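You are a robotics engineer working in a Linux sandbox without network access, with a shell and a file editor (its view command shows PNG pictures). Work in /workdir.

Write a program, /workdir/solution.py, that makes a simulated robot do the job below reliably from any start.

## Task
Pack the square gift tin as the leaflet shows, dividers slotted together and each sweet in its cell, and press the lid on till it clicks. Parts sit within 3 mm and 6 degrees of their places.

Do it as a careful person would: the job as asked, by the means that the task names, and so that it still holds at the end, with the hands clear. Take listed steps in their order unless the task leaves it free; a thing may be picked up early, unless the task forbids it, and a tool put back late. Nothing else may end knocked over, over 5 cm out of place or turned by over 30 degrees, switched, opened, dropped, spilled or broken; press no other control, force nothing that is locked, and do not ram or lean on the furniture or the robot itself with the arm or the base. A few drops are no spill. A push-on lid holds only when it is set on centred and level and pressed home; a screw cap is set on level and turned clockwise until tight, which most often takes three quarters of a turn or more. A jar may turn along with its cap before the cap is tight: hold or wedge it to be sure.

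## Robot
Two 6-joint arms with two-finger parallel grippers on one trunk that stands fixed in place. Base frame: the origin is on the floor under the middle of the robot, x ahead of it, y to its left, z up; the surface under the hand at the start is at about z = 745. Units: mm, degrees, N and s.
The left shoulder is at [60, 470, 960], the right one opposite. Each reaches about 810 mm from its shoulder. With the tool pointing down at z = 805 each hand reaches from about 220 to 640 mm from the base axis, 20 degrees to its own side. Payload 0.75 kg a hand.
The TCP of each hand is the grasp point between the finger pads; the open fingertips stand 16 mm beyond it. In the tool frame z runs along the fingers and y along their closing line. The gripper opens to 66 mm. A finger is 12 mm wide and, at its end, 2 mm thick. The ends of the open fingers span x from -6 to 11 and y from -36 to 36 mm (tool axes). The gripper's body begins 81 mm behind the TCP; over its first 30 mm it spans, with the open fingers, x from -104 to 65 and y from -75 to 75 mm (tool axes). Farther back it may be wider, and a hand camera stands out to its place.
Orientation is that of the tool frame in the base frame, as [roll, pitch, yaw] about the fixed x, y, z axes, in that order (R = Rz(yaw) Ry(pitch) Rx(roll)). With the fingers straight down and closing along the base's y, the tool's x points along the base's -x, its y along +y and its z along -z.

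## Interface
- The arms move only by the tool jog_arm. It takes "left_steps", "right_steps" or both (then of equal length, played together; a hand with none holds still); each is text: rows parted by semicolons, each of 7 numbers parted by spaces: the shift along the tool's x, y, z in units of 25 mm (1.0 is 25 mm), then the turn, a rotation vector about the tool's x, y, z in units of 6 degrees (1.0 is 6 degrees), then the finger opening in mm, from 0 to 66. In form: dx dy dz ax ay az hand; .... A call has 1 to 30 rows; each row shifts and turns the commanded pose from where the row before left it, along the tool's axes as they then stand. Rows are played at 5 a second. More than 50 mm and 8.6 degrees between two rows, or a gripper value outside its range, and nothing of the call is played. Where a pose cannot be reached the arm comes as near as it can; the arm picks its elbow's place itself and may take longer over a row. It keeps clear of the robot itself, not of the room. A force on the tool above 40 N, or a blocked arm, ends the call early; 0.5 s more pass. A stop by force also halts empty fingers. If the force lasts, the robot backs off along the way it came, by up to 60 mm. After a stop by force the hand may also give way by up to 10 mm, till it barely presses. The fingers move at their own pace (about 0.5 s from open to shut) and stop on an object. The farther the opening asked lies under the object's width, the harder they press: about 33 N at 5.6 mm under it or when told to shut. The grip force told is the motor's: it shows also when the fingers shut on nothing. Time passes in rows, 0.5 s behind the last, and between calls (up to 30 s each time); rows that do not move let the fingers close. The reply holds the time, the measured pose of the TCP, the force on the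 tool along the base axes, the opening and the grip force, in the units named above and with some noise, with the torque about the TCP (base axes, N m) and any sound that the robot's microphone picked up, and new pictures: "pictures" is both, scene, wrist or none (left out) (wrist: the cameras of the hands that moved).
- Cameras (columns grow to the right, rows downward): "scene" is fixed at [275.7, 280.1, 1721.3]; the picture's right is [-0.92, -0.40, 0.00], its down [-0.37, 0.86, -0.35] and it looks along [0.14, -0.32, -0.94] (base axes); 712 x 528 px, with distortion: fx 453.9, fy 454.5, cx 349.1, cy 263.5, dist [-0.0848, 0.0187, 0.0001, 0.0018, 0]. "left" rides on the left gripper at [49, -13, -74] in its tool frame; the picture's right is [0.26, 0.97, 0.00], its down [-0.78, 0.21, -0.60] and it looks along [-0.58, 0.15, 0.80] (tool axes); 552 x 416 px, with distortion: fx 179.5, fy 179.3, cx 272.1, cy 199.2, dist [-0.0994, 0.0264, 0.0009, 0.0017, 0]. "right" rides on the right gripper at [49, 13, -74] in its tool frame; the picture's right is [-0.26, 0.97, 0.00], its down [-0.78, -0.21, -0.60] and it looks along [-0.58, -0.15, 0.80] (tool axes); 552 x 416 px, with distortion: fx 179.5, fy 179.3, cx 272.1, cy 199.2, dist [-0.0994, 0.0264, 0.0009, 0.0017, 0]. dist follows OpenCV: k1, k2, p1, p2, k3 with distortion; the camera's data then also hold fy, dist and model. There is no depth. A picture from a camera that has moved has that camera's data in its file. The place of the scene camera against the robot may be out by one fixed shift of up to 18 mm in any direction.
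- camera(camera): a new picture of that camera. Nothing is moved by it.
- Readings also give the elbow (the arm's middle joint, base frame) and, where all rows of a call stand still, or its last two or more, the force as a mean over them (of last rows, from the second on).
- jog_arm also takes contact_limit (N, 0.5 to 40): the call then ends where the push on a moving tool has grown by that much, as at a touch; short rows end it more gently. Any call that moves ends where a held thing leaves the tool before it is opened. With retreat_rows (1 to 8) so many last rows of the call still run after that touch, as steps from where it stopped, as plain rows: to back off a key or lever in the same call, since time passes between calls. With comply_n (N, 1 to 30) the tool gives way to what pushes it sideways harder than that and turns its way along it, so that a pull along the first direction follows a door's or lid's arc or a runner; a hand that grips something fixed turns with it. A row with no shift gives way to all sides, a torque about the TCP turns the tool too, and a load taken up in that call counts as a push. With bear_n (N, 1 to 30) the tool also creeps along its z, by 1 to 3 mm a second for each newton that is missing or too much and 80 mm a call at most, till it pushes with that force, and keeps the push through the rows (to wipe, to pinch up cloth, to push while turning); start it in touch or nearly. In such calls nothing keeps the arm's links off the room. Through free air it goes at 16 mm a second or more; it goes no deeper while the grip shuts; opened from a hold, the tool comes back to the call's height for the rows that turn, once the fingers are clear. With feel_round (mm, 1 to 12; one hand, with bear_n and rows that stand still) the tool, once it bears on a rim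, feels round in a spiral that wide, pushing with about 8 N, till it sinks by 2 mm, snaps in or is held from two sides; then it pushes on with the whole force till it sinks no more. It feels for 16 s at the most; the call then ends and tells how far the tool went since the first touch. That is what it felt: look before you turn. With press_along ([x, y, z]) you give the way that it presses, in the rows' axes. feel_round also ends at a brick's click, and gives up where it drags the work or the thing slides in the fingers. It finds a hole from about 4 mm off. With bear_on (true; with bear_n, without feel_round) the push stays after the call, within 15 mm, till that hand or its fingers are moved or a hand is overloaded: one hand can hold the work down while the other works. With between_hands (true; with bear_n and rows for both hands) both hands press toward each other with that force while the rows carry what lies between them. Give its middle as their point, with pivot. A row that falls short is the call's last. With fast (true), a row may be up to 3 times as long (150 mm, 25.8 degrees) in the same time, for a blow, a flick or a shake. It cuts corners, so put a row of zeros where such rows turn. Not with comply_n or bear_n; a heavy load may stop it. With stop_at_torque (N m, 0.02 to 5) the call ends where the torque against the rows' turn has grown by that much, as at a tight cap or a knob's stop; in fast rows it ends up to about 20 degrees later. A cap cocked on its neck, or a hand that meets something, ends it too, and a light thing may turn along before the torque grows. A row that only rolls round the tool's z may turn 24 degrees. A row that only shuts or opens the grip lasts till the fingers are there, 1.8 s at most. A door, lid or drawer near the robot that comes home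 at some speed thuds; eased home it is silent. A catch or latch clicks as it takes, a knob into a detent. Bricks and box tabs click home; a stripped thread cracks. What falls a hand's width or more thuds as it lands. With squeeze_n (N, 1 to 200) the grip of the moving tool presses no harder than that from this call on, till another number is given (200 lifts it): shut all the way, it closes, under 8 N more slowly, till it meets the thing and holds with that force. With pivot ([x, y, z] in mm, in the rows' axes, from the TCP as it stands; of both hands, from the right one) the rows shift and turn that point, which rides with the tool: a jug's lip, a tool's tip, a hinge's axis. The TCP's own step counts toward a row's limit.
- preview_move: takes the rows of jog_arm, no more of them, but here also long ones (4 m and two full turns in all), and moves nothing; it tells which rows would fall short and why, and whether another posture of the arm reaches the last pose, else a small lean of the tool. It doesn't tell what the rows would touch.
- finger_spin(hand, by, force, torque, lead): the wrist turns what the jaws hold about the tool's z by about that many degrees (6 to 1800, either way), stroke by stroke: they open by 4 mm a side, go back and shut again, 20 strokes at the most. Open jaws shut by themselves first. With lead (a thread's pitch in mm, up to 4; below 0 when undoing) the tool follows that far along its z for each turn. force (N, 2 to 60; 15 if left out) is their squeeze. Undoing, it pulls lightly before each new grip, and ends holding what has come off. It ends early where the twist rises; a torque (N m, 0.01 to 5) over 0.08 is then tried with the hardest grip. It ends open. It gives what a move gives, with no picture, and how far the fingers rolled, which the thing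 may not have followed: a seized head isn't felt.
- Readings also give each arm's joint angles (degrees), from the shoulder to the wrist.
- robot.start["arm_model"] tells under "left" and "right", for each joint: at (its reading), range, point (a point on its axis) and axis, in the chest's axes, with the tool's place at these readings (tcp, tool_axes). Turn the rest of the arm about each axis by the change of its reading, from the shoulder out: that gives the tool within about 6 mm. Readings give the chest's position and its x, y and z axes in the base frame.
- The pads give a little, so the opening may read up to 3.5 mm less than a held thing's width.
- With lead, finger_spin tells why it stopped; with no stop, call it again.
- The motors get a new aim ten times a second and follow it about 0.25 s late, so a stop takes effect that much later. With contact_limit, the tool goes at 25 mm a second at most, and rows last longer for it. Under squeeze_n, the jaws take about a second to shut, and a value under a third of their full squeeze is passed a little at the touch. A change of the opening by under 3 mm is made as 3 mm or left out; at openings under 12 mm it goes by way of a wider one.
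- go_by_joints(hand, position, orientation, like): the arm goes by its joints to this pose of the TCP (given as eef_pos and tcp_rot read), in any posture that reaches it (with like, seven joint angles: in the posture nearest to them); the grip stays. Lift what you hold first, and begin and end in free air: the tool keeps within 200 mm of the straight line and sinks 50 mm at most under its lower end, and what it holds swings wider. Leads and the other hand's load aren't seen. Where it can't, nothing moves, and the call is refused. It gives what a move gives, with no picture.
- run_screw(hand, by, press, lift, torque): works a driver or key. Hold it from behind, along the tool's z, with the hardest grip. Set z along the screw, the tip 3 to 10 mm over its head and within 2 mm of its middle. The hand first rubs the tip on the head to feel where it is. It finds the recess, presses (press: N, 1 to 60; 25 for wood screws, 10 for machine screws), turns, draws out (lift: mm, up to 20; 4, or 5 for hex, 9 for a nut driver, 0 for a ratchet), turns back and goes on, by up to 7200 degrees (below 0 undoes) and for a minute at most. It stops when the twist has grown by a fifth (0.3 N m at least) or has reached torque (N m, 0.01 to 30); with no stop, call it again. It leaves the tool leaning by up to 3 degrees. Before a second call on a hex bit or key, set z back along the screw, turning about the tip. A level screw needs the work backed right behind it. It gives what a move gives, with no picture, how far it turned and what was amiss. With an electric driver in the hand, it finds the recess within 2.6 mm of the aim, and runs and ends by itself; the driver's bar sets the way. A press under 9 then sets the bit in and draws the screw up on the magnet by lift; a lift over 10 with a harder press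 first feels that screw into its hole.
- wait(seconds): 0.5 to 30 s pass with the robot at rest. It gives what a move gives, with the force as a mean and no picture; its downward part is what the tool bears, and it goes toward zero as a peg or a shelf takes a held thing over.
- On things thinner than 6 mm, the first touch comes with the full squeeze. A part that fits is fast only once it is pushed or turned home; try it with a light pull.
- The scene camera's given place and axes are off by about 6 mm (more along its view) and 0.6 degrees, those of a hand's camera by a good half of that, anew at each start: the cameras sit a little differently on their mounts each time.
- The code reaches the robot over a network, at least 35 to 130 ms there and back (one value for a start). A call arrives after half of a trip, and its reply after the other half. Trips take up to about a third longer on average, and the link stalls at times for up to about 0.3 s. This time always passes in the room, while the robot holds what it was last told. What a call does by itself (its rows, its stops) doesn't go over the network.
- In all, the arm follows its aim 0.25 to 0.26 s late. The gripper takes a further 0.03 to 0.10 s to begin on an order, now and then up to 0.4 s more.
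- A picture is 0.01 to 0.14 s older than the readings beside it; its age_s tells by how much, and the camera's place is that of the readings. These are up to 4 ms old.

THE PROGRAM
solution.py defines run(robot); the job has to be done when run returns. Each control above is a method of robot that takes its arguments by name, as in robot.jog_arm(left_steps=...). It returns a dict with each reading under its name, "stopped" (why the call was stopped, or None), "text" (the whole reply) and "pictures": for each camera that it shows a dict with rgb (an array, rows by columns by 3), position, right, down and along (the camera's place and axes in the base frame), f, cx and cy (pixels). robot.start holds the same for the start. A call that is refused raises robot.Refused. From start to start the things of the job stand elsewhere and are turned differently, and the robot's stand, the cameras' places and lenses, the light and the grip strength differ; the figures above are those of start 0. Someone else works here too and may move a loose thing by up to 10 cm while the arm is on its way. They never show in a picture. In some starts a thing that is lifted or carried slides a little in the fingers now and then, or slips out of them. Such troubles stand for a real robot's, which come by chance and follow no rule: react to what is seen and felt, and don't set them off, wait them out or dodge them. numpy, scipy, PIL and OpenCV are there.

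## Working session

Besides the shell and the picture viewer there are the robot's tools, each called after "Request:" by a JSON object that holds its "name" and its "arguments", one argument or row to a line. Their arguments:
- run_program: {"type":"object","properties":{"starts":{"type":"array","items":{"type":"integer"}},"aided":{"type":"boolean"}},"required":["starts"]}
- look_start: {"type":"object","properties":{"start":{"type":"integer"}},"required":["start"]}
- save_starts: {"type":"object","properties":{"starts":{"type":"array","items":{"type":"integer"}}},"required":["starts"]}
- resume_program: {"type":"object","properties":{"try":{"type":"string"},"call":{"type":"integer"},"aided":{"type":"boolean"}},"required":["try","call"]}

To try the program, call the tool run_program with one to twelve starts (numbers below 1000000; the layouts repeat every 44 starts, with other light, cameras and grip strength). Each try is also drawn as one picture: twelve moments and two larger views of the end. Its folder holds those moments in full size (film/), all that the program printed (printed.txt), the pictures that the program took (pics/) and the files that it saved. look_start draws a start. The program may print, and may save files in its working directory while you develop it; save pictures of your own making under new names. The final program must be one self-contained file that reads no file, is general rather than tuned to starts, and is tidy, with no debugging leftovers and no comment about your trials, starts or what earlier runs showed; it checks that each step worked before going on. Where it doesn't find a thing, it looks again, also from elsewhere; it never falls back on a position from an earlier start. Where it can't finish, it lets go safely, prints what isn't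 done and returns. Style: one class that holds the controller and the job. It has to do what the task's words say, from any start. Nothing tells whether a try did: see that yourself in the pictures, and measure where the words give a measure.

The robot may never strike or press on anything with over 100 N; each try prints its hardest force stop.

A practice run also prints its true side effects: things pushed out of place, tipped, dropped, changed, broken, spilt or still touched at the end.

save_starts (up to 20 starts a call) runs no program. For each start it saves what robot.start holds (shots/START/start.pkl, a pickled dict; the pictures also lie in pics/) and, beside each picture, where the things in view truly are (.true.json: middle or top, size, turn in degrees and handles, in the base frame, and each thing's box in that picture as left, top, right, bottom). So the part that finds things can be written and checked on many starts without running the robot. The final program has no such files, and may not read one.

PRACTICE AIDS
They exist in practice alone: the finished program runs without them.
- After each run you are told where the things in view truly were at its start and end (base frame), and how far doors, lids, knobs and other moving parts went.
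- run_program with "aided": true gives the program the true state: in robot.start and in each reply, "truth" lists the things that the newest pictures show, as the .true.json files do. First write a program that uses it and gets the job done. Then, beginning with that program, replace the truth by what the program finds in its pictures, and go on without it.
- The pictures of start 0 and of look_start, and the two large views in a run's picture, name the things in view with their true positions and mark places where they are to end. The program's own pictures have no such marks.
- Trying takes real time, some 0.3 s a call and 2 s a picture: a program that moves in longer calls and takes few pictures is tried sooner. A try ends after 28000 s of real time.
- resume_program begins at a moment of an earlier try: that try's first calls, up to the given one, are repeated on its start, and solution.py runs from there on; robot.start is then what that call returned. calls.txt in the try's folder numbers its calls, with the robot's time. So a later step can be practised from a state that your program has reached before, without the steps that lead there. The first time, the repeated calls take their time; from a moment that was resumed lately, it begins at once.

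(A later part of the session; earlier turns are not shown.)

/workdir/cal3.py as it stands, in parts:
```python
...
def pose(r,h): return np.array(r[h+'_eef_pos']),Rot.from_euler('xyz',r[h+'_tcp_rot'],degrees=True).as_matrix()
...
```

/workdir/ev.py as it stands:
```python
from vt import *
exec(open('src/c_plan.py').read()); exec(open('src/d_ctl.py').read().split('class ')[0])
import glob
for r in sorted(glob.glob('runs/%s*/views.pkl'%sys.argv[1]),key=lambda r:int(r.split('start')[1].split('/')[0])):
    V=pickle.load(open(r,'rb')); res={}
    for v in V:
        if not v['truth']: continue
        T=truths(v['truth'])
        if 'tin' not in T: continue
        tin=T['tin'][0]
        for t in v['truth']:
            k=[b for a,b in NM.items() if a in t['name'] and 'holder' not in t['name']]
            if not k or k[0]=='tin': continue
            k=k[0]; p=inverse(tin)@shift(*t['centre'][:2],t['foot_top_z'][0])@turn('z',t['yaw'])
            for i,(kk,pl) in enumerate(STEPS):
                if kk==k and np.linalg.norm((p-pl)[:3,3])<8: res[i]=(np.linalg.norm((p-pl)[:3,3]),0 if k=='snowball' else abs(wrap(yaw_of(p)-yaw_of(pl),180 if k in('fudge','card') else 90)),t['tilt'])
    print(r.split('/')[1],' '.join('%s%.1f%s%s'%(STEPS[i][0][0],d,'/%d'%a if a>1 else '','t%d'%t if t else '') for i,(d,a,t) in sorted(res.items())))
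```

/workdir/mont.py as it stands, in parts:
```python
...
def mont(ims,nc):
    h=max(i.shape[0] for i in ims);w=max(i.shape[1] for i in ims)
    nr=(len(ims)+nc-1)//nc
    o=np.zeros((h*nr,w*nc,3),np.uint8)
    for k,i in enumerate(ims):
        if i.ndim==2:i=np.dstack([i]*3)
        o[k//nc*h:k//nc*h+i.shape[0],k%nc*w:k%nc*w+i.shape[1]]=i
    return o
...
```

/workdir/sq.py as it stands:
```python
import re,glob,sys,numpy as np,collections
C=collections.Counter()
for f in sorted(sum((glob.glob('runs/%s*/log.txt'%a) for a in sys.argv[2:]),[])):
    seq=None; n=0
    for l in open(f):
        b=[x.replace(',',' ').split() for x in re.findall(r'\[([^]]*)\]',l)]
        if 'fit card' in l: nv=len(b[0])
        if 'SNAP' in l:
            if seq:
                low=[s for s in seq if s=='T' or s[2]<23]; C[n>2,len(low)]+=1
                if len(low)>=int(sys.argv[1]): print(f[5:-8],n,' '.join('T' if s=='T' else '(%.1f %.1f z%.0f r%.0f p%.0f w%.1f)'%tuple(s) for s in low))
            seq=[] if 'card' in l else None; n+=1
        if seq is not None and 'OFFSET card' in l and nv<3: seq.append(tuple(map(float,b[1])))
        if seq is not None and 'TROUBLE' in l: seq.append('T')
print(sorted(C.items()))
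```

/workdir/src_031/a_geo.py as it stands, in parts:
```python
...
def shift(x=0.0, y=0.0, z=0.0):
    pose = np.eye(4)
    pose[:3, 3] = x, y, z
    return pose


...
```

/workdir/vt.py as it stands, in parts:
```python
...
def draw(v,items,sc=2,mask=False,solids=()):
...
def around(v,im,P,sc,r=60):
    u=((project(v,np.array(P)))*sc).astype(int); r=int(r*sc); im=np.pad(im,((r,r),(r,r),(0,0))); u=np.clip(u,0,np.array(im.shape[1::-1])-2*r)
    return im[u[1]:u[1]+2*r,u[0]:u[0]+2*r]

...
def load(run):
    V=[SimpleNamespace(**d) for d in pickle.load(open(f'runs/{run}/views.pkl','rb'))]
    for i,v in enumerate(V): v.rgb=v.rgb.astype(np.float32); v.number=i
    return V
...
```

Request:
{"name": "run_program", "arguments": {
  "starts": [156,157,158,159,160,161,162,163,117,118,119,176],
  "aided": true
}}

```text
start 156: the program ran to its end; ended at 1441 s after 744 calls; force stops 0; side effects: none; picture: runs/035_start156/film.png
truly, at the start (base frame, mm): square gift tin middle [474.0, 64.0, 772.0], turned 40.0 degrees; card divider middle [349.0, 305.0, 767.0], turned -90.0 degrees; card divider middle [389.0, 304.0, 767.0], turned -90.0 degrees; card divider middle [429.0, 304.0, 767.0], turned -90.0 degrees; card divider middle [469.0, 304.0, 767.0], turned -90.0 degrees; pecan fudge square middle [425.0, -203.0, 762.0], turned -95.0 degrees; pecan fudge square middle [493.0, -292.0, 762.0], turned -88.0 degrees; pecan fudge square middle [552.0, -198.0, 762.0], turned -81.0 degrees; pecan fudge square middle [558.0, -318.0, 762.0], turned -95.0 degrees; snowball cookie middle [427.0, -263.0, 765.0], turned -88.0 degrees; snowball cookie middle [490.0, -228.0, 765.0], turned -81.0 degrees; snowball cookie middle [555.0, -258.0,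 765.0], turned -95.0 degrees; snowball cookie middle [620.0, -287.0, 765.0], turned -88.0 degrees; blondie square middle [430.0, -323.0, 758.0], turned -81.0 degrees; blondie square middle [618.0, -223.0, 758.0], turned -95.0 degrees; square tin lid middle [632.0, 328.0, 767.0], turned 81.0 degrees
truly, at the end (base frame, mm): square gift tin middle [376.0, 18.0, 772.0], turned 1.0 degrees; square tin lid middle [376.0, 18.0, 808.0], turned 1.0 degrees; green gumdrop middle [412.0, 556.0, 770.0], turned -90.0 degrees; divider holder middle [406.0, 305.0, 753.0], turned -91.0 degrees; red gumdrop middle [472.0, 556.0, 770.0], turned -90.0 degrees; lollipop middle [532.0, 562.0, 781.0], turned -90.0 degrees; yellow gumdrop middle [442.0, 604.0, 770.0], turned -90.0 degrees; candy board middle [512.0, 580.0, 754.0], turned -90.0 degrees; lollipop middle [597.0, 562.0, 781.0], turned -90.0 degrees; oblong serving dish middle [523.0, -259.0, 750.0], turned -88.0 degrees; peppermint stick middle [564.0, 605.0, 768.0], turned -90.0 degrees; green tree cookie middle [452.0, 700.0, 788.0], turned -90.0 degrees; green tree cookie middle [502.0, 700.0, 788.0], turned -90.0 degrees; white tree cookie middle [552.0, 700.0, 796.0], turned -90.0 degrees; short slotted holder middle [527.0, 700.0, 753.0], turned -90.0 degrees; white tree cookie middle [602.0, 700.0, 796.0], turned -90.0 degrees
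The tin is packed and its lid has clicked.
calls 744 sim 1441 real 1338

start 157: the program ran to its end; ended at 1275 s after 677 calls; force stops 0; side effects: none; picture: runs/035_start157/film.png
truly, at the start (base frame, mm): square gift tin middle [431.0, -28.0, 772.0], turned -72.0 degrees; card divider middle [302.0, 208.0, 767.0], turned -85.0 degrees; card divider middle [342.0, 212.0, 767.0], turned -85.0 degrees; card divider middle [382.0, 215.0, 767.0], turned -85.0 degrees; card divider middle [422.0, 218.0, 767.0], turned -85.0 degrees; pecan fudge square middle [363.0, -288.0, 762.0], turned -75.0 degrees; pecan fudge square middle [457.0, -349.0, 762.0], turned -68.0 degrees; pecan fudge square middle [482.0, -240.0, 762.0], turned -61.0 degrees; pecan fudge square middle [527.0, -352.0, 762.0], turned -75.0 degrees; snowball cookie middle [385.0, -343.0, 765.0], turned -68.0 degrees; snowball cookie middle [433.0, -290.0, 765.0], turned -61.0 degrees; snowball cookie middle [504.0, -296.0, 765.0], turned -75.0 degrees; snowball cookie middle [576.0, -302.0, 765.0], turned -68.0 degrees; blondie square middle [408.0, -399.0, 758.0], turned -61.0 degrees; blondie square middle [552.0, -243.0, 758.0], turned -75.0 degrees; square tin lid middle [565.0, 249.0, 767.0], turned -95.0 degrees
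truly, at the end (base frame, mm): square gift tin middle [333.0, -4.0, 772.0], turned -90.0 degrees; square tin lid middle [333.0, -4.0, 808.0], turned -90.0 degrees; green gumdrop middle [362.0, 506.0, 770.0], turned -90.0 degrees; lollipop middle [482.0, 512.0, 781.0], turned -90.0 degrees; red gumdrop middle [422.0, 506.0, 770.0], turned -90.0 degrees; yellow gumdrop middle [392.0, 554.0, 770.0], turned -90.0 degrees; lollipop middle [547.0, 512.0, 781.0], turned -90.0 degrees; candy board middle [462.0, 530.0, 754.0], turned -90.0 degrees; oblong serving dish middle [475.0, -308.0, 750.0], turned -68.0 degrees; peppermint stick middle [514.0, 555.0, 768.0], turned -90.0 degrees; green tree cookie middle [402.0, 650.0, 788.0], turned -90.0 degrees; divider holder middle [361.0, 213.0, 753.0], turned -85.0 degrees; green tree cookie middle [452.0, 650.0, 788.0], turned -90.0 degrees; white tree cookie middle [502.0, 650.0, 796.0], turned -90.0 degrees; short slotted holder middle [477.0, 650.0, 753.0], turned -90.0 degrees; white tree cookie middle [552.0, 650.0, 796.0], turned -90.0 degrees
The tin is packed and its lid has clicked.
calls 677 sim 1275 real 1194

start 158: the program ran to its end; ended at 1350 s after 725 calls; force stops 0; side effects: none; picture: runs/035_start158/film.png
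truly, at the start (base frame, mm): 
truly, at the end (base frame, mm): square gift tin middle [353.0, 1.0, 772.0], turned -88.0 degrees; square tin lid middle [353.0, 1.0, 808.0], turned -88.0 degrees; green gumdrop middle [362.0, 506.0, 770.0], turned -90.0 degrees; lollipop middle [482.0, 512.0, 781.0], turned -90.0 degrees; red gumdrop middle [422.0, 506.0, 770.0], turned -90.0 degrees; yellow gumdrop middle [392.0, 554.0, 770.0], turned -90.0 degrees; lollipop middle [547.0, 512.0, 781.0], turned -90.0 degrees; candy board middle [462.0, 530.0, 754.0], turned -90.0 degrees; oblong serving dish middle [483.0, -333.0, 750.0], turned -100.0 degrees; peppermint stick middle [514.0, 555.0, 768.0], turned -90.0 degrees; green tree cookie middle [402.0, 650.0, 788.0], turned -90.0 degrees; green tree cookie middle [452.0, 650.0, 788.0], turned -90.0 degrees; white tree cookie middle [502.0, 650.0, 796.0], turned -90.0 degrees; divider holder middle [343.0, 194.0, 753.0], turned -97.0 degrees; short slotted holder middle [477.0, 650.0, 753.0], turned -90.0 degrees; white tree cookie middle [552.0, 650.0, 796.0], turned -90.0 degrees
The tin is packed and its lid has clicked.
calls 725 sim 1350 real 1238

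start 159: the program ran to its end; ended at 1254 s after 689 calls; force stops 0; side effects: none; picture: runs/035_start159/film.png
truly, at the start (base frame, mm): square gift tin middle [582.0, -52.0, 772.0], turned -153.0 degrees; card divider middle [365.0, 239.0, 767.0], turned -88.0 degrees; card divider middle [405.0, 241.0, 767.0], turned -88.0 degrees; card divider middle [445.0, 242.0, 767.0], turned -88.0 degrees; card divider middle [485.0, 243.0, 767.0], turned -88.0 degrees; pecan fudge square middle [381.0, -239.0, 762.0], turned -106.0 degrees; pecan fudge square middle [429.0, -340.0, 762.0], turned -99.0 degrees; pecan fudge square middle [507.0, -259.0, 762.0], turned -92.0 degrees; pecan fudge square middle [488.0, -378.0, 762.0], turned -106.0 degrees; snowball cookie middle [371.0, -298.0, 765.0], turned -99.0 degrees; snowball cookie middle [439.0, -277.0, 765.0], turned -92.0 degrees; snowball cookie middle [498.0, -318.0, 765.0], turned -106.0 degrees; snowball cookie middle [556.0, -360.0, 765.0], turned -99.0 degrees; blondie square middle [362.0, -358.0, 758.0], turned -92.0 degrees; blondie square middle [566.0, -297.0, 758.0], turned -106.0 degrees; square tin lid middle [647.0, 265.0, 767.0], turned -88.0 degrees
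truly, at the end (base frame, mm): square gift tin middle [372.0, 8.0, 772.0], turned 179.0 degrees; square tin lid middle [372.0, 8.0, 808.0], turned -91.0 degrees; green gumdrop middle [412.0, 506.0, 770.0], turned -90.0 degrees; red gumdrop middle [472.0, 506.0, 770.0], turned -90.0 degrees; yellow gumdrop middle [442.0, 554.0, 770.0], turned -90.0 degrees; lollipop middle [532.0, 512.0, 781.0], turned -90.0 degrees; oblong serving dish middle [466.0, -313.0, 750.0], turned -99.0 degrees; candy board middle [512.0, 530.0, 754.0], turned -90.0 degrees; divider holder middle [426.0, 241.0, 753.0], turned -88.0 degrees; lollipop middle [597.0, 512.0, 781.0], turned -90.0 degrees; green tree cookie middle [452.0, 650.0, 788.0], turned -90.0 degrees; peppermint stick middle [564.0, 555.0, 768.0], turned -90.0 degrees; green tree cookie middle [502.0, 650.0, 788.0], turned -90.0 degrees; white tree cookie middle [552.0, 650.0, 796.0], turned -90.0 degrees; short slotted holder middle [527.0, 650.0, 753.0], turned -90.0 degrees; white tree cookie middle [602.0, 650.0, 796.0], turned -90.0 degrees
The tin is packed and its lid has clicked.
calls 689 sim 1254 real 1203

start 160: the program ran to its end; ended at 1411 s after 755 calls; force stops 0; side effects: none; picture: runs/035_start160/film.png
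truly, at the start (base frame, mm): square gift tin middle [520.0, 25.0, 772.0], turned -43.0 degrees; card divider middle [340.0, 314.0, 767.0], turned -85.0 degrees; card divider middle [379.0, 318.0, 767.0], turned -85.0 degrees; card divider middle [419.0, 322.0, 767.0], turned -85.0 degrees; card divider middle [459.0, 326.0, 767.0], turned -85.0 degrees; pecan fudge square middle [427.0, -172.0, 762.0], turned -100.0 degrees; pecan fudge square middle [486.0, -268.0, 762.0], turned -93.0 degrees; pecan fudge square middle [555.0, -179.0, 762.0], turned -86.0 degrees; pecan fudge square middle [548.0, -299.0, 762.0], turned -100.0 degrees; snowball cookie middle [424.0, -232.0, 765.0], turned -93.0 degrees; snowball cookie middle [490.0, -204.0, 765.0], turned -86.0 degrees; snowball cookie middle [552.0, -239.0, 765.0], turned -100.0 degrees; snowball cookie middle [614.0, -275.0, 765.0], turned -93.0 degrees; blondie square middle [421.0, -292.0, 758.0], turned -86.0 degrees; blondie square middle [617.0, -211.0, 758.0], turned -100.0 degrees; square tin lid middle [604.0, 283.0, 767.0], turned -92.0 degrees
truly, at the end (base frame, mm): square gift tin middle [384.0, 4.0, 772.0], turned -1.0 degrees; square tin lid middle [384.0, 4.0, 808.0], turned -91.0 degrees; green gumdrop middle [412.0, 556.0, 770.0], turned -90.0 degrees; divider holder middle [396.0, 320.0, 753.0], turned -85.0 degrees; red gumdrop middle [472.0, 556.0, 770.0], turned -90.0 degrees; lollipop middle [532.0, 562.0, 781.0], turned -90.0 degrees; yellow gumdrop middle [442.0, 604.0, 770.0], turned -90.0 degrees; candy board middle [512.0, 580.0, 754.0], turned -90.0 degrees; lollipop middle [597.0, 562.0, 781.0], turned -90.0 degrees; peppermint stick middle [564.0, 605.0, 768.0], turned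 -90.0 degrees; oblong serving dish middle [520.0, -237.0, 750.0], turned -93.0 degrees; green tree cookie middle [452.0, 700.0, 788.0], turned -90.0 degrees; green tree cookie middle [502.0, 700.0, 788.0], turned -90.0 degrees; white tree cookie middle [552.0, 700.0, 796.0], turned -90.0 degrees; short slotted holder middle [527.0, 700.0, 753.0], turned -90.0 degrees; white tree cookie middle [602.0, 700.0, 796.0], turned -90.0 degrees
#333 Trying again: the blondie is not where it was.
The tin is packed and its lid has clicked.
calls 755 sim 1411 real 1316

start 161: the program ran to its end; ended at 1358 s after 735 calls; force stops 0; side effects: none; picture: runs/035_start161/film.png
truly, at the start (base frame, mm): square gift tin middle [416.0, 98.0, 772.0], turned -106.0 degrees; card divider middle [321.0, 366.0, 767.0], turned -80.0 degrees; card divider middle [360.0, 373.0, 767.0], turned -80.0 degrees; card divider middle [399.0, 380.0, 767.0], turned -80.0 degrees; card divider middle [439.0, 387.0, 767.0], turned -80.0 degrees; pecan fudge square middle [327.0, -207.0, 762.0], turned -73.0 degrees; pecan fudge square middle [423.0, -265.0, 762.0], turned -66.0 degrees; pecan fudge square middle [444.0, -155.0, 762.0], turned -59.0 degrees; pecan fudge square middle [493.0, -265.0, 762.0], turned -73.0 degrees; snowball cookie middle [352.0, -262.0, 765.0], turned -66.0 degrees; snowball cookie middle [397.0, -207.0, 765.0], turned -59.0 degrees; snowball cookie middle [469.0, -210.0, 765.0], turned -73.0 degrees; snowball cookie middle [540.0, -213.0, 765.0], turned -66.0 degrees; blondie square middle [376.0, -317.0, 758.0], turned -59.0 degrees; blondie square middle [514.0, -155.0, 758.0], turned -73.0 degrees; square tin lid middle [713.0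, 379.0, 767.0], turned 62.0 degrees
truly, at the end (base frame, mm): square gift tin middle [337.0, 15.0, 772.0], turned -90.0 degrees; square tin lid middle [337.0, 15.0, 808.0], turned 0.0 degrees; divider holder middle [380.0, 376.0, 753.0], turned -80.0 degrees; green gumdrop middle [362.0, 606.0, 770.0], turned -90.0 degrees; lollipop middle [482.0, 612.0, 781.0], turned -90.0 degrees; red gumdrop middle [422.0, 606.0, 770.0], turned -90.0 degrees; yellow gumdrop middle [392.0, 654.0, 770.0], turned -90.0 degrees; lollipop middle [547.0, 612.0, 781.0], turned -90.0 degrees; oblong serving dish middle [439.0, -223.0, 750.0], turned -66.0 degrees; candy board middle [462.0, 630.0, 754.0], turned -90.0 degrees; peppermint stick middle [514.0, 655.0, 768.0], turned -90.0 degrees; green tree cookie middle [402.0, 750.0, 788.0], turned -90.0 degrees; green tree cookie middle [452.0, 750.0, 788.0], turned -90.0 degrees; white tree cookie middle [502.0, 750.0, 796.0], turned -90.0 degrees; short slotted holder middle [477.0, 750.0, 753.0], turned -90.0 degrees; white tree cookie middle [552.0, 750.0, 796.0], turned -90.0 degrees
The tin is packed and its lid has clicked.
calls 735 sim 1358 real 1253

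start 162: the program ran to its end; ended at 1445 s after 781 calls; force stops 0; side effects: none; picture: runs/035_start162/film.png
truly, at the start (base frame, mm): square gift tin middle [540.0, -2.0, 772.0], turned 168.0 degrees; card divider middle [344.0, 253.0, 767.0], turned -82.0 degrees; card divider middle [383.0, 258.0, 767.0], turned -82.0 degrees; card divider middle [423.0, 264.0, 767.0], turned -82.0 degrees; card divider middle [463.0, 270.0, 767.0], turned -82.0 degrees; pecan fudge square middle [391.0, -256.0, 762.0], turned -82.0 degrees; pecan fudge square middle [476.0, -328.0, 762.0], turned -75.0 degrees; pecan fudge square middle [514.0, -223.0, 762.0], turned -68.0 degrees; pecan fudge square middle [546.0, -339.0, 762.0], turned -82.0 degrees; snowball cookie middle [406.0, -314.0, 765.0], turned -75.0 degrees; snowball cookie middle [460.0, -266.0, 765.0], turned -68.0 degrees; snowball cookie middle [530.0, -281.0, 765.0], turned -82.0 degrees; snowball cookie middle [600.0, -295.0, 765.0], turned -75.0 degrees; blondie square middle [422.0, -372.0, 758.0], turned -68.0 degrees; blondie square middle [583.0, -233.0, 758.0], turned -82.0 degrees; square tin lid middle [596.0, 265.0, 767.0], turned -90.0 degrees
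truly, at the end (base frame, mm): square gift tin middle [377.0, 15.0, 772.0], turned -180.0 degrees; square tin lid middle [377.0, 15.0, 808.0], turned -90.0 degrees; green gumdrop middle [412.0, 556.0, 770.0], turned -90.0 degrees; red gumdrop middle [472.0, 556.0, 770.0], turned -90.0 degrees; lollipop middle [532.0, 562.0, 781.0], turned -90.0 degrees; yellow gumdrop middle [442.0, 604.0, 770.0], turned -90.0 degrees; divider holder middle [402.0, 261.0, 753.0], turned -82.0 degrees; oblong serving dish middle [499.0, -289.0, 750.0], turned -75.0 degrees; candy board middle [512.0, 580.0, 754.0], turned -90.0 degrees; lollipop middle [597.0, 562.0, 781.0], turned -90.0 degrees; peppermint stick middle [564.0, 605.0, 768.0], turned -90.0 degrees; green tree cookie middle [452.0, 700.0, 788.0], turned -90.0 degrees; green tree cookie middle [502.0, 700.0, 788.0], turned -90.0 degrees; white tree cookie middle [552.0, 700.0, 796.0], turned -90.0 degrees; short slotted holder middle [527.0, 700.0, 753.0], turned -90.0 degrees; white tree cookie middle [602.0, 700.0, 796.0], turned -90.0 degrees
The tin is packed and its lid has clicked.
calls 781 sim 1445 real 1377

start 163: the program ran to its end; ended at 1512 s after 790 calls; force stops 0; side effects: none; picture: runs/035_start163/film.png
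truly, at the start (base frame, mm): square gift tin middle [435.0, 15.0, 772.0], turned 100.0 degrees; card divider middle [304.0, 270.0, 767.0], turned -108.0 degrees; card divider middle [342.0, 258.0, 767.0], turned -108.0 degrees; card divider middle [380.0, 246.0, 767.0], turned -108.0 degrees; card divider middle [418.0, 234.0, 767.0], turned -108.0 degrees; pecan fudge square middle [366.0, -200.0, 762.0], turned -92.0 degrees; pecan fudge square middle [438.0, -286.0, 762.0], turned -85.0 degrees; pecan fudge square middle [493.0, -189.0, 762.0], turned -78.0 degrees; pecan fudge square middle [504.0, -308.0, 762.0], turned -92.0 degrees; snowball cookie middle [371.0, -260.0, 765.0], turned -85.0 degrees; snowball cookie middle [432.0, -222.0, 765.0], turned -78.0 degrees; snowball cookie middle [499.0, -248.0, 765.0], turned -92.0 degrees; snowball cookie middle [565.0, -274.0, 765.0], turned -85.0 degrees; blondie square middle [377.0, -320.0, 758.0], turned -78.0 degrees; blondie square middle [560.0, -211.0, 758.0], turned -92.0 degrees; square tin lid middle [571.0, 259.0, 767.0], turned -91.0 degrees
truly, at the end (base frame, mm): square gift tin middle [336.0, 0.0, 772.0], turned 91.0 degrees; square tin lid middle [336.0, 0.0, 808.0], turned -89.0 degrees; green gumdrop middle [362.0, 556.0, 770.0], turned -90.0 degrees; lollipop middle [482.0, 562.0, 781.0], turned -90.0 degrees; red gumdrop middle [422.0, 556.0, 770.0], turned -90.0 degrees; yellow gumdrop middle [392.0, 604.0, 770.0], turned -90.0 degrees; lollipop middle [547.0, 562.0, 781.0], turned -90.0 degrees; divider holder middle [360.0, 253.0, 753.0], turned -108.0 degrees; candy board middle [462.0, 580.0, 754.0], turned -90.0 degrees; peppermint stick middle [514.0, 605.0, 768.0], turned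 -90.0 degrees; oblong serving dish middle [467.0, -251.0, 750.0], turned -85.0 degrees; green tree cookie middle [402.0, 700.0, 788.0], turned -90.0 degrees; green tree cookie middle [452.0, 700.0, 788.0], turned -90.0 degrees; white tree cookie middle [502.0, 700.0, 796.0], turned -90.0 degrees; short slotted holder middle [477.0, 700.0, 753.0], turned -90.0 degrees; white tree cookie middle [552.0, 700.0, 796.0], turned -90.0 degrees
#67 Trying again: the tin is not where it was.
#487 Trying again: the left arm stopped: stopped in row 7 (left hand): the held thing left the tool; the commanded pose is now the measured one.
The tin is packed and its lid has clicked.
calls 790 sim 1512 real 1349

start 117: the program ran to its end; ended at 1267 s after 695 calls; force stops 0; side effects: none; picture: runs/035_start117/film.png
truly, at the start (base frame, mm): square gift tin middle [416.0, 98.0, 772.0], turned -106.0 degrees; card divider middle [321.0, 365.0, 767.0], turned -80.0 degrees; card divider middle [360.0, 373.0, 767.0], turned -80.0 degrees; card divider middle [400.0, 380.0, 767.0], turned -80.0 degrees; card divider middle [439.0, 387.0, 767.0], turned -80.0 degrees; pecan fudge square middle [327.0, -207.0, 762.0], turned -73.0 degrees; pecan fudge square middle [423.0, -265.0, 762.0], turned -66.0 degrees; pecan fudge square middle [444.0, -155.0, 762.0], turned -59.0 degrees; pecan fudge square middle [493.0, -265.0, 762.0], turned -73.0 degrees; snowball cookie middle [351.0, -262.0, 765.0], turned -66.0 degrees; snowball cookie middle [397.0, -207.0, 765.0], turned -59.0 degrees; snowball cookie middle [468.0, -210.0, 765.0], turned -73.0 degrees; snowball cookie middle [540.0, -213.0, 765.0], turned -66.0 degrees; blondie square middle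 [376.0, -317.0, 758.0], turned -59.0 degrees; blondie square middle [514.0, -155.0, 758.0], turned -73.0 degrees; square tin lid middle [713.0, 378.0, 767.0], turned 62.0 degrees
truly, at the end (base frame, mm): square gift tin middle [332.0, 13.0, 772.0], turned -90.0 degrees; square tin lid middle [332.0, 13.0, 808.0], turned 0.0 degrees; divider holder middle [381.0, 376.0, 753.0], turned -80.0 degrees; green gumdrop middle [362.0, 606.0, 770.0], turned -90.0 degrees; lollipop middle [482.0, 612.0, 781.0], turned -90.0 degrees; red gumdrop middle [422.0, 606.0, 770.0], turned -90.0 degrees; yellow gumdrop middle [392.0, 654.0, 770.0], turned -90.0 degrees; lollipop middle [547.0, 612.0, 781.0], turned -90.0 degrees; candy board middle [462.0, 630.0, 754.0], turned -90.0 degrees; oblong serving dish middle [439.0, -223.0, 750.0], turned -66.0 degrees; peppermint stick middle [514.0, 655.0, 768.0], turned -90.0 degrees; green tree cookie middle [402.0, 750.0, 788.0], turned -90.0 degrees; green tree cookie middle [452.0, 750.0, 788.0], turned -90.0 degrees; white tree cookie middle [502.0, 750.0, 796.0], turned -90.0 degrees; short slotted holder middle [477.0, 750.0, 753.0], turned -90.0 degrees; white tree cookie middle [552.0, 750.0, 796.0], turned -90.0 degrees
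The tin is packed and its lid has clicked.
calls 695 sim 1266 real 1202

start 118: the program ran to its end; ended at 1338 s after 708 calls; force stops 0; side effects: none; picture: runs/035_start118/film.png
truly, at the start (base frame, mm): square gift tin middle [540.0, -2.0, 772.0], turned 168.0 degrees; card divider middle [344.0, 253.0, 767.0], turned -82.0 degrees; card divider middle [383.0, 258.0, 767.0], turned -82.0 degrees; card divider middle [423.0, 264.0, 767.0], turned -82.0 degrees; card divider middle [463.0, 270.0, 767.0], turned -82.0 degrees; pecan fudge square middle [391.0, -256.0, 762.0], turned -82.0 degrees; pecan fudge square middle [476.0, -328.0, 762.0], turned -75.0 degrees; pecan fudge square middle [514.0, -223.0, 762.0], turned -68.0 degrees; pecan fudge square middle [546.0, -339.0, 762.0], turned -82.0 degrees; snowball cookie middle [406.0, -314.0, 765.0], turned -75.0 degrees; snowball cookie middle [460.0, -266.0, 765.0], turned -68.0 degrees; snowball cookie middle [530.0, -281.0, 765.0], turned -82.0 degrees; snowball cookie middle [600.0, -295.0, 765.0], turned -75.0 degrees; blondie square middle [422.0, -372.0, 758.0], turned -68.0 degrees; blondie square middle [583.0, -233.0, 758.0], turned -82.0 degrees; square tin lid middle [596.0, 265.0, 767.0], turned -90.0 degrees
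truly, at the end (base frame, mm): square gift tin middle [380.0, 16.0, 772.0], turned 179.0 degrees; square tin lid middle [380.0, 16.0, 808.0], turned -91.0 degrees; green gumdrop middle [412.0, 556.0, 770.0], turned -90.0 degrees; red gumdrop middle [472.0, 556.0, 770.0], turned -90.0 degrees; lollipop middle [532.0, 562.0, 781.0], turned -90.0 degrees; yellow gumdrop middle [442.0, 604.0, 770.0], turned -90.0 degrees; divider holder middle [402.0, 261.0, 753.0], turned -82.0 degrees; oblong serving dish middle [499.0, -289.0, 750.0], turned -75.0 degrees; candy board middle [512.0, 580.0, 754.0], turned -90.0 degrees; lollipop middle [597.0, 562.0, 781.0], turned -90.0 degrees; peppermint stick middle [564.0, 605.0, 768.0], turned -90.0 degrees; green tree cookie middle [452.0, 700.0, 788.0], turned -90.0 degrees; green tree cookie middle [502.0, 700.0, 788.0], turned -90.0 degrees; white tree cookie middle [552.0, 700.0, 796.0], turned -90.0 degrees; short slotted holder middle [527.0, 700.0, 753.0], turned -90.0 degrees; white tree cookie middle [602.0, 700.0, 796.0], turned -90.0 degrees
The tin is packed and its lid has clicked.
calls 708 sim 1338 real 1224

start 119: the program ran to its end; ended at 1377 s after 750 calls; force stops 0; side effects: none; picture: runs/035_start119/film.png
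truly, at the start (base frame, mm): square gift tin middle [435.0, 14.0, 772.0], turned 100.0 degrees; card divider middle [304.0, 270.0, 767.0], turned -108.0 degrees; card divider middle [342.0, 258.0, 767.0], turned -108.0 degrees; card divider middle [380.0, 246.0, 767.0], turned -108.0 degrees; card divider middle [419.0, 234.0, 767.0], turned -108.0 degrees; pecan fudge square middle [366.0, -200.0, 762.0], turned -92.0 degrees; pecan fudge square middle [438.0, -286.0, 762.0], turned -85.0 degrees; pecan fudge square middle [493.0, -189.0, 762.0], turned -78.0 degrees; pecan fudge square middle [504.0, -308.0, 762.0], turned -92.0 degrees; snowball cookie middle [371.0, -260.0, 765.0], turned -85.0 degrees; snowball cookie middle [432.0, -223.0, 765.0], turned -78.0 degrees; snowball cookie middle [499.0, -249.0, 765.0], turned -92.0 degrees; snowball cookie middle [565.0, -275.0, 765.0], turned -85.0 degrees; blondie square middle [377.0, -320.0, 758.0], turned -78.0 degrees; blondie square middle [560.0, -211.0, 758.0], turned -92.0 degrees; square tin lid middle [571.0, 259.0, 767.0], turned -91.0 degrees
truly, at the end (base frame, mm): square gift tin middle [338.0, 1.0, 772.0], turned 92.0 degrees; square tin lid middle [338.0, 1.0, 808.0], turned -88.0 degrees; green gumdrop middle [362.0, 556.0, 770.0], turned -90.0 degrees; lollipop middle [482.0, 562.0, 781.0], turned -90.0 degrees; red gumdrop middle [422.0, 556.0, 770.0], turned -90.0 degrees; yellow gumdrop middle [392.0, 604.0, 770.0], turned -90.0 degrees; divider holder middle [361.0, 252.0, 753.0], turned -108.0 degrees; lollipop middle [547.0, 562.0, 781.0], turned -90.0 degrees; candy board middle [462.0, 580.0, 754.0], turned -90.0 degrees; peppermint stick middle [514.0, 605.0, 768.0], turned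 -90.0 degrees; oblong serving dish middle [467.0, -252.0, 750.0], turned -85.0 degrees; green tree cookie middle [402.0, 700.0, 788.0], turned -90.0 degrees; green tree cookie middle [452.0, 700.0, 788.0], turned -90.0 degrees; white tree cookie middle [502.0, 700.0, 796.0], turned -90.0 degrees; short slotted holder middle [477.0, 700.0, 753.0], turned -90.0 degrees; white tree cookie middle [552.0, 700.0, 796.0], turned -90.0 degrees
#313 Trying again: the blondie is not where it was.
The tin is packed and its lid has clicked.
calls 750 sim 1377 real 1313

start 176: the program ran to its end; ended at 1306 s after 698 calls; force stops 0; side effects: none; picture: runs/035_start176/film.png
truly, at the start (base frame, mm): square gift tin middle [523.0, 1.0, 772.0], turned -34.0 degrees; card divider middle [297.0, 256.0, 767.0], turned -70.0 degrees; card divider middle [334.0, 270.0, 767.0], turned -70.0 degrees; card divider middle [372.0, 284.0, 767.0], turned -70.0 degrees; card divider middle [410.0, 297.0, 767.0], turned -70.0 degrees; pecan fudge square middle [360.0, -211.0, 762.0], turned -101.0 degrees; pecan fudge square middle [417.0, -307.0, 762.0], turned -94.0 degrees; pecan fudge square middle [488.0, -220.0, 762.0], turned -87.0 degrees; pecan fudge square middle [478.0, -340.0, 762.0], turned -101.0 degrees; snowball cookie middle [355.0, -271.0, 765.0], turned -94.0 degrees; snowball cookie middle [422.0, -244.0, 765.0], turned -87.0 degrees; snowball cookie middle [483.0, -280.0, 765.0], turned -101.0 degrees; snowball cookie middle [544.0, -317.0, 765.0], turned -94.0 degrees; blondie square middle [351.0, -330.0, 758.0], turned -87.0 degrees; blondie square middle [549.0, -253.0, 758.0], turned -101.0 degrees; square tin lid middle [565.0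, 267.0, 767.0], turned -93.0 degrees
truly, at the end (base frame, mm): square gift tin middle [340.0, 7.0, 772.0], turned 1.0 degrees; square tin lid middle [340.0, 7.0, 808.0], turned -89.0 degrees; green gumdrop middle [362.0, 556.0, 770.0], turned -90.0 degrees; lollipop middle [482.0, 562.0, 781.0], turned -90.0 degrees; red gumdrop middle [422.0, 556.0, 770.0], turned -90.0 degrees; yellow gumdrop middle [392.0, 604.0, 770.0], turned -90.0 degrees; divider holder middle [350.0, 276.0, 753.0], turned -70.0 degrees; lollipop middle [547.0, 562.0, 781.0], turned -90.0 degrees; candy board middle [462.0, 580.0, 754.0], turned -90.0 degrees; oblong serving dish middle [451.0, -278.0, 750.0], turned -94.0 degrees; peppermint stick middle [514.0, 605.0, 768.0], turned -90.0 degrees; green tree cookie middle [402.0, 700.0, 788.0], turned -90.0 degrees; green tree cookie middle [452.0, 700.0, 788.0], turned -90.0 degrees; white tree cookie middle [502.0, 700.0, 796.0], turned -90.0 degrees; short slotted holder middle [477.0, 700.0, 753.0], turned -90.0 degrees; white tree cookie middle [552.0, 700.0, 796.0], turned -90.0 degrees
The tin is packed and its lid has clicked.
calls 698 sim 1306 real 1248
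```

```bash
cd /workdir; cp -r src src_035; python ev.py 035 | cut -c10-; python rv2.py 035 | tail -1; python sq.py 3 035 | cut -c1-300; ls runs/035_start176 runs/035_start176/pics | head -40 | tr '\n' ' '; head -c 600 runs/035_start176/calls.txt
```

```text
117 c0.0 c1.0 c0.0t180 c0.0t180 b0.0 b1.4 f0.0 f1.0 f1.0 f1.0 s0.0 s0.0 s1.0 s1.0 l1.5
118 c0.5 c0.5 c0.5t176 c1.1t180 b0.0 b1.4/2 f0.1 f1.4 f1.1 f1.0 s1.0 s0.0 s0.0 s1.4 l2.1
119 c0.1 c1.0 c0.1t180 c0.1t180 b1.0 b1.0 f1.1/3 f1.1 f0.1 f1.5 s1.0 s1.1 s1.5 s0.1 l1.5
156 c1.1 c0.5 c1.1t180 c1.1t180 b1.4 b1.0 f1.3/1 f1.4/2 f0.9 f0.9 s0.0 s1.0 s1.4 s1.4 l1.1t1
157 c0.0 c0.0 c1.0t180 c1.0t180 b1.0 b0.0 f1.0 f0.0 f1.0/2 f1.0 s1.0 s0.0 s0.0 s1.0 l1.5
158 c0.1 c1.4 c1.4t180 c1.4/2t180 b1.4 b1.4 f2.3 f0.1 f1.1 f1.4 s0.9 s0.1 s1.5 s1.0 l2.1
159 c0.5 c1.1 c1.1t179 c0.5t180 b1.4 b1.0 f0.1 f1.1 f1.1 f1.0 s1.0 s0.0 s0.0 s1.0 l1.8
160 c0.5 c1.5 c0.5/2t180 c0.5t180 b2.2 b1.0 f0.9 f2.2 f1.0 f2.1 s2.2 s1.0 s0.0 s1.0 l2.7t1
161 c1.0 c1.0 c1.0t180 c1.0t178 b1.0 b1.4 f0.0 f1.0 f1.0 f2.2 s1.0 s0.0 s1.4 s1.0 l1.8
162 c1.0 c0.0 c0.0t177 c1.0t176 b0.0 b0.0 f1.4 f1.4 f1.0 f1.0 s1.0 s1.0 s2.0 s1.0 l1.5
163 c0.5 c0.5 c0.5t180 c0.5t180 b1.4 b1.0 f0.1/2 f1.0 f0.1 f1.1/2 s1.0 s0.0 s0.0 s1.0 l1.5
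176 c0.5 c1.5 c0.5/2t176 c0.5/2t179 b1.0 b0.0 f1.3 f2.0 f0.1/89 f1.1/2 s2.2 s0.0 s1.5 s1.4 l1.5
[1.09 1.12 1.21 1.26 1.36 1.38 1.4  1.4  1.42 1.64 1.81 1.82]
035_start159 3 (-0.6 -1.6 z18 r-0 p-1 w-0.1) (0.5 -0.6 z11 r1 p-5 w-0.4) (-0.5 -0.5 z17 r-0 p-0 w-0.1) (0.4 0.8 z-1 r0 p-1 w-0.2)
[((False, 2), 24), ((True, 2), 23), ((True, 4), 1)]
runs/035_start176: calls.txt film film.png log.txt pics plays.pkl printed.txt snap117.pkl snap176.pkl snap211.pkl snap251.pkl snap308.pkl snap328.pkl snap369.pkl snap431.pkl snap456.pkl snap479.pkl snap519.pkl snap569.pkl snap595.pkl snap620.pkl snap662.pkl solution.py views.pkl  runs/035_start176/pics: 000_left.json 000_left.png 000_right.json 000_right.png 000_scene.json 000_scene.png 001_left.json 001_left.png 002_right.json 002_right.png 008_scene.json 008_scene.png 011_left.json 1 0.1 s camera
2 0.2 s camera
3 1.0 s go_by_joints
4 4.8 s jog_arm
5 5.5 s go_by_joints
6 8.5 s jog_arm
7 8.6 s camera
8 11.2 s jog_arm
9 13.4 s jog_arm
10 13.4 s camera
11 14.9 s jog_arm
12 17.1 s jog_arm
13 19.3 s jog_arm
14 19.4 s camera
15 20.8 s jog_arm
16 27.7 s jog_arm
17 27.8 s camera
18 35.7 s jog_arm
19 40.5 s jog_arm
20 40.5 s camera
21 46.9 s jog_arm
22 47.1 s camera
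23 51.9 s jog_arm
24 53.3 s jog_arm
25 61.5 s jog_arm
26 63.7 s jog_arm
27 63.7 s camera
28 70.9 s jog_arm
29 77.3 s jog_arm
30 77.4 s camera
31 84.8 s jog_arm
32 87.7 s jog_arm
33 87.8 s camera
34 94.7 s jog_arm
35 96
```

```bash
cd /workdir && grep -E "PICK.*fudge|fit fudge|OFFSET fudge|SNAP.*fudge" runs/035_start176/log.txt | sed 's/  */ /g' | awk '/SNAP/{p=1} p' | cut -c1-120 | head -120 | grep -nE "." | sed -n '26,110p'
```

```text
26: fit fudge [137] at [273.7 2.8 748.6] 179.5 d [-0.4 -0.1 -0.2 -0. -0. 0. ] n 49 0.57
27: fit fudge [138] at [273.7 2.7 748.3] 89.5 d [-0.1 0. -0. -0. 0. -0.1] n 67 0.78
28: fit fudge [138] at [273.7 2.7 748.2] 179.6 d [-0. 0.1 -0.2 -0. 0. -0.1] n 47 0.55
29: fit fudge [139] at [394.7 64.3 815. ] -90.5 d [-0. 0.2 0.2 0. 0.1 -0.6] n 38 0.58
30: fit fudge [139] at [394.6 64.3 815.1] -0.6 d [ 0.1 0. 0.3 -0.4 -0.1 -0.8] n 57 0.86
31: fit fudge [140] at [393. 63. 787.1] -89.7 d [ 0.1 0.1 -0.2 0. 0.1 0.3] n 39 0.59
32: fit fudge [140] at [392.9 63.1 787.3] 0.1 d [ 0. -0. -0. -0.1 -0.1 0.1] n 57 0.86
33: fit fudge [141] at [392.7 63.6 748.9] 1.3 d [ 0.2 0.3 0.1 0.2 -0.1 0.9] n 80 0.96
34: fit fudge [141] at [392.7 63.7 748.8] 91.3 d [ 0.4 -0.2 0. -0.1 -0.1 0.9] n 58 0.70
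35: OFFSET fudge [-60. -60. 4.] [ 0.27 -0.38 -0.06 -0.15 0.14 0.9 ]
36:SNAP 431 ('fudge', array([ 60., -60., 4.])) t 857
37: PICK right fudge [ 466. -344.] [ 60. -60.] cost 4.9 lean 0 roll 0 6 yaw -11 turn -0 notch 0.00
38: fit fudge [142] at [ 466.1 -344.4 747.8] 168.5 d [-0.1 0.1 -0.3 -0. -0. -0. ] n 60 0.70
39: fit fudge [142] at [ 466. -344.4 747.9] -101.5 d [ 0.1 0. -0.2 0. 0. -0. ] n 59 0.69
40: fit fudge [143] at [ 466.1 -344.4 747.5] 168.4 d [-0. -0.1 -0.3 0. -0. -0.1] n 61 0.71
41: fit fudge [143] at [ 466.1 -344.3 747.5] -101.5 d [-0.1 -0. -0.2 0. -0. -0. ] n 58 0.67
42: fit fudge [144] at [269.5 62. 816.1] 0.0 d [ 0.7 -0.2 0.2 0.1 0. -0.4] n 38 0.58
43: fit fudge [144] at [269.5 62. 816.3] 90.1 d [-0.2 -0.7 0.4 -0.5 -0.1 -0.3] n 59 0.89
44: fit fudge [145] at [271.3 64.8 786.7] 0.4 d [-0.1 -0. 0.1 -0. 0.1 0.2] n 41 0.62
45: fit fudge [145] at [271.2 64.9 786.9] 90.6 d [ 0.1 0.2 0.4 -0.2 0. 0.4] n 55 0.83
46: fit fudge [146] at [273.8 63.8 749.1] 179.5 d [-0.5 0.1 0. -0. 0. -0.6] n 49 0.57
47: fit fudge [146] at [273.8 63.8 749.1] -90.5 d [ 0.1 0.5 -0. -0. 0. -0.6] n 75 0.87
48: OFFSET fudge [ 60. -60. 4.] [-0.49 1.01 -0.25 -0.06 0.01 -0.36]
49:SNAP 456 ('fudge', array([-60., 60., 4.])) t 901
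50: PICK right fudge [ 349. -213.] [-60. 60.] cost 4.3 lean 0 roll 0 -6 yaw -12 turn 0 notch 0.00
51: fit fudge [147] at [ 349.4 -213.3 748.2] 78.5 d [-0.2 -0.1 -0. -0. 0. 0.1] n 60 0.70
52: fit fudge [147] at [ 349.4 -213.3 748.2] 168.5 d [-0.1 0.2 -0.1 0. -0. 0.1] n 61 0.71
53: fit fudge [148] at [ 349.6 -213.3 748.2] 168.3 d [-0.2 -0. 0. 0. -0. -0.2] n 62 0.72
54: fit fudge [148] at [ 349.5 -213.2 748.2] -101.7 d [-0.1 0.1 0. 0. -0. -0.2] n 60 0.70
55: fit fudge [149] at [393.7 -54.6 818.3] 89.5 d [ 0.1 -0.2 0.3 0.2 0.1 -0.2] n 36 0.55
56: fit fudge [149] at [393.6 -54.7 818.4] 180.0 d [-0.1 -0.1 0.3 0.1 0.2 0.3] n 63 0.95
57: fit fudge [150] at [393.4 -56.4 787.4] 89.5 d [ 0. -0.1 -0.2 0.1 0. -0.3] n 39 0.59
58: fit fudge [150] at [393.3 -56.4 787.5] 179.9 d [ 0. 0. -0. 0.1 0. 0.1] n 64 0.97
59: fit fudge [151] at [391.6 -56.1 749. ] 178.8 d [ 0.7 0.3 -0. 0.1 0.2 -1. ] n 81 0.94
60: fit fudge [151] at [391.7 -56.1 749. ] -90.9 d [ 0.3 -0.6 -0. 0. -0. -0.7] n 54 0.63
61: OFFSET fudge [-60. 60. 4.] [ 1.31 0.18 -0.09 0.03 0.24 -1.19]
62:SNAP 479 ('fudge', array([60., 60., 4.])) t 939
63: PICK right fudge [ 405. -311.] [60. 60.] cost 4.1 lean 0 roll 0 6 yaw -4 turn 0 notch 0.00
64: fit fudge [152] at [ 404.7 -310.8 748. ] 85.4 d [ 0.1 0.1 -0.2 -0. 0. -0.2] n 71 0.83
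65: fit fudge [152] at [ 404.8 -310.8 747.9] 175.4 d [ 0.1 -0.1 -0.3 0. -0. -0.1] n 60 0.70
66: fit fudge [153] at [ 404.7 -310.7 747.7] 85.4 d [ 0. 0. -0.3 -0. -0. -0. ] n 58 0.67
67: fit fudge [153] at [ 404.8 -310.7 747.6] 175.3 d [-0. -0. -0.4 0. -0. -0.1] n 61 0.71
68: fit fudge [154] at [271.3 -55.5 815.7] 90.2 d [ 0.3 -0.1 0.3 0.1 0.1 0.1] n 39 0.57
69: fit fudge [154] at [271.1 -55.6 815.9] -178.9 d [ 0.1 -0.2 0.4 0.2 0.3 1. ] n 65 0.96
70: fit fudge [155] at [270.8 -56.1 786.9] 89.0 d [ 0. -0.4 -0.2 0.1 0.1 -1.1] n 40 0.59
71: fit fudge [155] at [270.6 -56.2 787.2] -179.8 d [-0.1 0.1 0. 0.2 0.2 0.1] n 67 0.99
72: fit fudge [156] at [272.6 -55.7 749.1] 178.9 d [ 0.1 0.4 -0. 0.1 0. -1.1] n 80 0.93
73: fit fudge [156] at [272.6 -55.9 749.2] -91.2 d [ 0.5 -0.1 0. -0. -0. -1.2] n 55 0.64
74: OFFSET fudge [60. 60. 4.] [ 0.34 0.43 0.12 0.05 0.02 -1.17]
75: fit fudge [157, 158, 159, 160, 161, 162, 163, 164] at [393. 64.8 748.9] -179.0 d [ 0.3 -0.6 -0.1 0.1 0.3 0.9] n 499 0.9
76: fit fudge [157, 158, 159, 160, 161, 162, 163, 164] at [393. 64.8 749.1] -89.0 d [-0.6 -0.4 0.1 0.1 0. 1. ] n 362 0.71
77: OFFSET fudge [-60. -60. 4.] [ 0.35 -0.6 -0.07 0.13 0.34 0.88]
78: fit fudge [157, 158, 159, 160, 161, 162, 163, 164] at [273.8 63.4 749.5] 179.4 d [-0.5 0.7 -0.2 -0. 0.1 -0.7] n 243 0.7
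79: fit fudge [157, 158, 159, 160, 161, 162, 163, 164] at [273.8 63.5 749.5] -90.5 d [ 0.6 0.5 -0.3 0.1 -0. -0.6] n 334 0.9
80: OFFSET fudge [ 60. -60. 4.] [-0.49 0.63 -0.26 0.01 0.12 -0.58]
81: fit fudge [157, 158, 159, 160, 161, 162, 163, 164] at [392.2 -56.2 748.7] 179.3 d [ 1.2 0.5 -0.1 0.1 0.4 -0.7] n 468 0.
82: fit fudge [157, 158, 159, 160, 161, 162, 163, 164] at [392.3 -56.2 748.6] -90.5 d [ 0.5 -1.2 -0.1 0.1 -0. -0.6] n 366 0
83: OFFSET fudge [-60. 60. 4.] [ 1.23 0.46 -0.06 0.12 0.38 -0.72]
84: fit fudge [157, 158, 159, 160, 161, 162, 163, 164] at [273.2 -56.8 749.2] 179.1 d [ 0.2 0.9 -0.3 0.2 0.2 -1. ] n 312 0.
85: fit fudge [157, 158, 159, 160, 161, 162, 163, 164] at [273.2 -56.8 749.1] -91.0 d [ 0.9 -0.2 -0.3 0.2 0. -1. ] n 241 0.
86: OFFSET fudge [60. 60. 4.] [ 0.22 0.86 -0.3 0.16 0.24 -1.01]
87: fit fudge [195, 196, 197, 198, 199, 200, 201, 202] at [392.9 64.7 748.9] -179.0 d [ 0.4 -0.6 -0. 0.2 0.3 0.9] n 482 0.9
88: fit fudge [195, 196, 197, 198, 199, 200, 201, 202] at [392.9 64.6 749. ] -89.0 d [-0.5 -0.4 0.1 0.1 0. 1. ] n 351 0.70
89: OFFSET fudge [-60. -60. 4.] [ 0.4 -0.57 -0.04 0.16 0.26 0.9 ]
90: fit fudge [195, 196, 197, 198, 199, 200, 201, 202] at [273.8 63.3 749.2] 179.6 d [-0.5 0.7 -0.2 -0.1 0.1 -0.5] n 250 0.
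91: fit fudge [195, 196, 197, 198, 199, 200, 201, 202] at [273.8 63.2 749.2] -90.3 d [ 0.7 0.5 -0.2 0.2 0.1 -0.4] n 339 0.9
92: OFFSET fudge [ 60. -60. 4.] [-0.49 0.7 -0.16 -0.06 0.17 -0.42]
93: fit fudge [195, 196, 197, 198, 199, 200, 201, 202] at [392.2 -56.4 748.7] 179.5 d [ 1.3 0.5 -0. 0.1 0.4 -0.5] n 473 0.9
94: fit fudge [195, 196, 197, 198, 199, 200, 201, 202] at [392.2 -56.4 748.7] -90.5 d [ 0.5 -1.2 -0. 0.1 0. -0.6] n 367 0.7
95: OFFSET fudge [-60. 60. 4.] [ 1.27 0.49 -0.04 0.1 0.44 -0.53]
96: fit fudge [195, 196, 197, 198, 199, 200, 201, 202] at [273.2 -56.8 749.1] 178.9 d [ 0.3 0.8 -0.1 0.2 0.2 -1.1] n 324 0.
97: fit fudge [195, 196, 197, 198, 199, 200, 201, 202] at [273.1 -56.9 749.1] -91.1 d [ 0.8 -0.3 -0.1 0.1 0. -1.2] n 245 0.
98: OFFSET fudge [60. 60. 4.] [ 0.29 0.78 -0.06 0.17 0.15 -1.15]
```

```bash
cd /workdir && cat zv.py; cat > /tmp/pv.py <<'EOF'
from vt import *
V=load('035_start176')
ims=[around(v,draw(v,[],3),(v.pose@v.fits[-1][1]@shift(z=15))[:3,3],3,55) for v in [V[i] for i in (142,143,147,148,152,153,144,146)]]
cv2.imwrite('v/a.png',mont(ims,4))
EOF
PYTHONPATH=.:$PYTHONPATH python /tmp/pv.py
```

```text
from vt import *
# zv.py run ncols scale radius idx...   zoom round the last fitted thing
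V=load(sys.argv[1]); sc=float(sys.argv[3]); raw=sc<0; sc=abs(sc); r=int(sys.argv[4]); out=[]
for i in sys.argv[5:]:
    v=V[int(i)]; k,p,g=v.fits[-1]; P=carry(v.pose@p,(0,0,SIZE[k][2]/2))
    im=bgr(v,sc) if raw else draw(v,[(k,v.pose@p)],sc)
    out.append(label(around(v,im,P,sc,r),'%s #%d %s'%(i,v.call,v.tag.split('/')[-2])))
cv2.imwrite('v/a.png',mont(out,int(sys.argv[2])))
```

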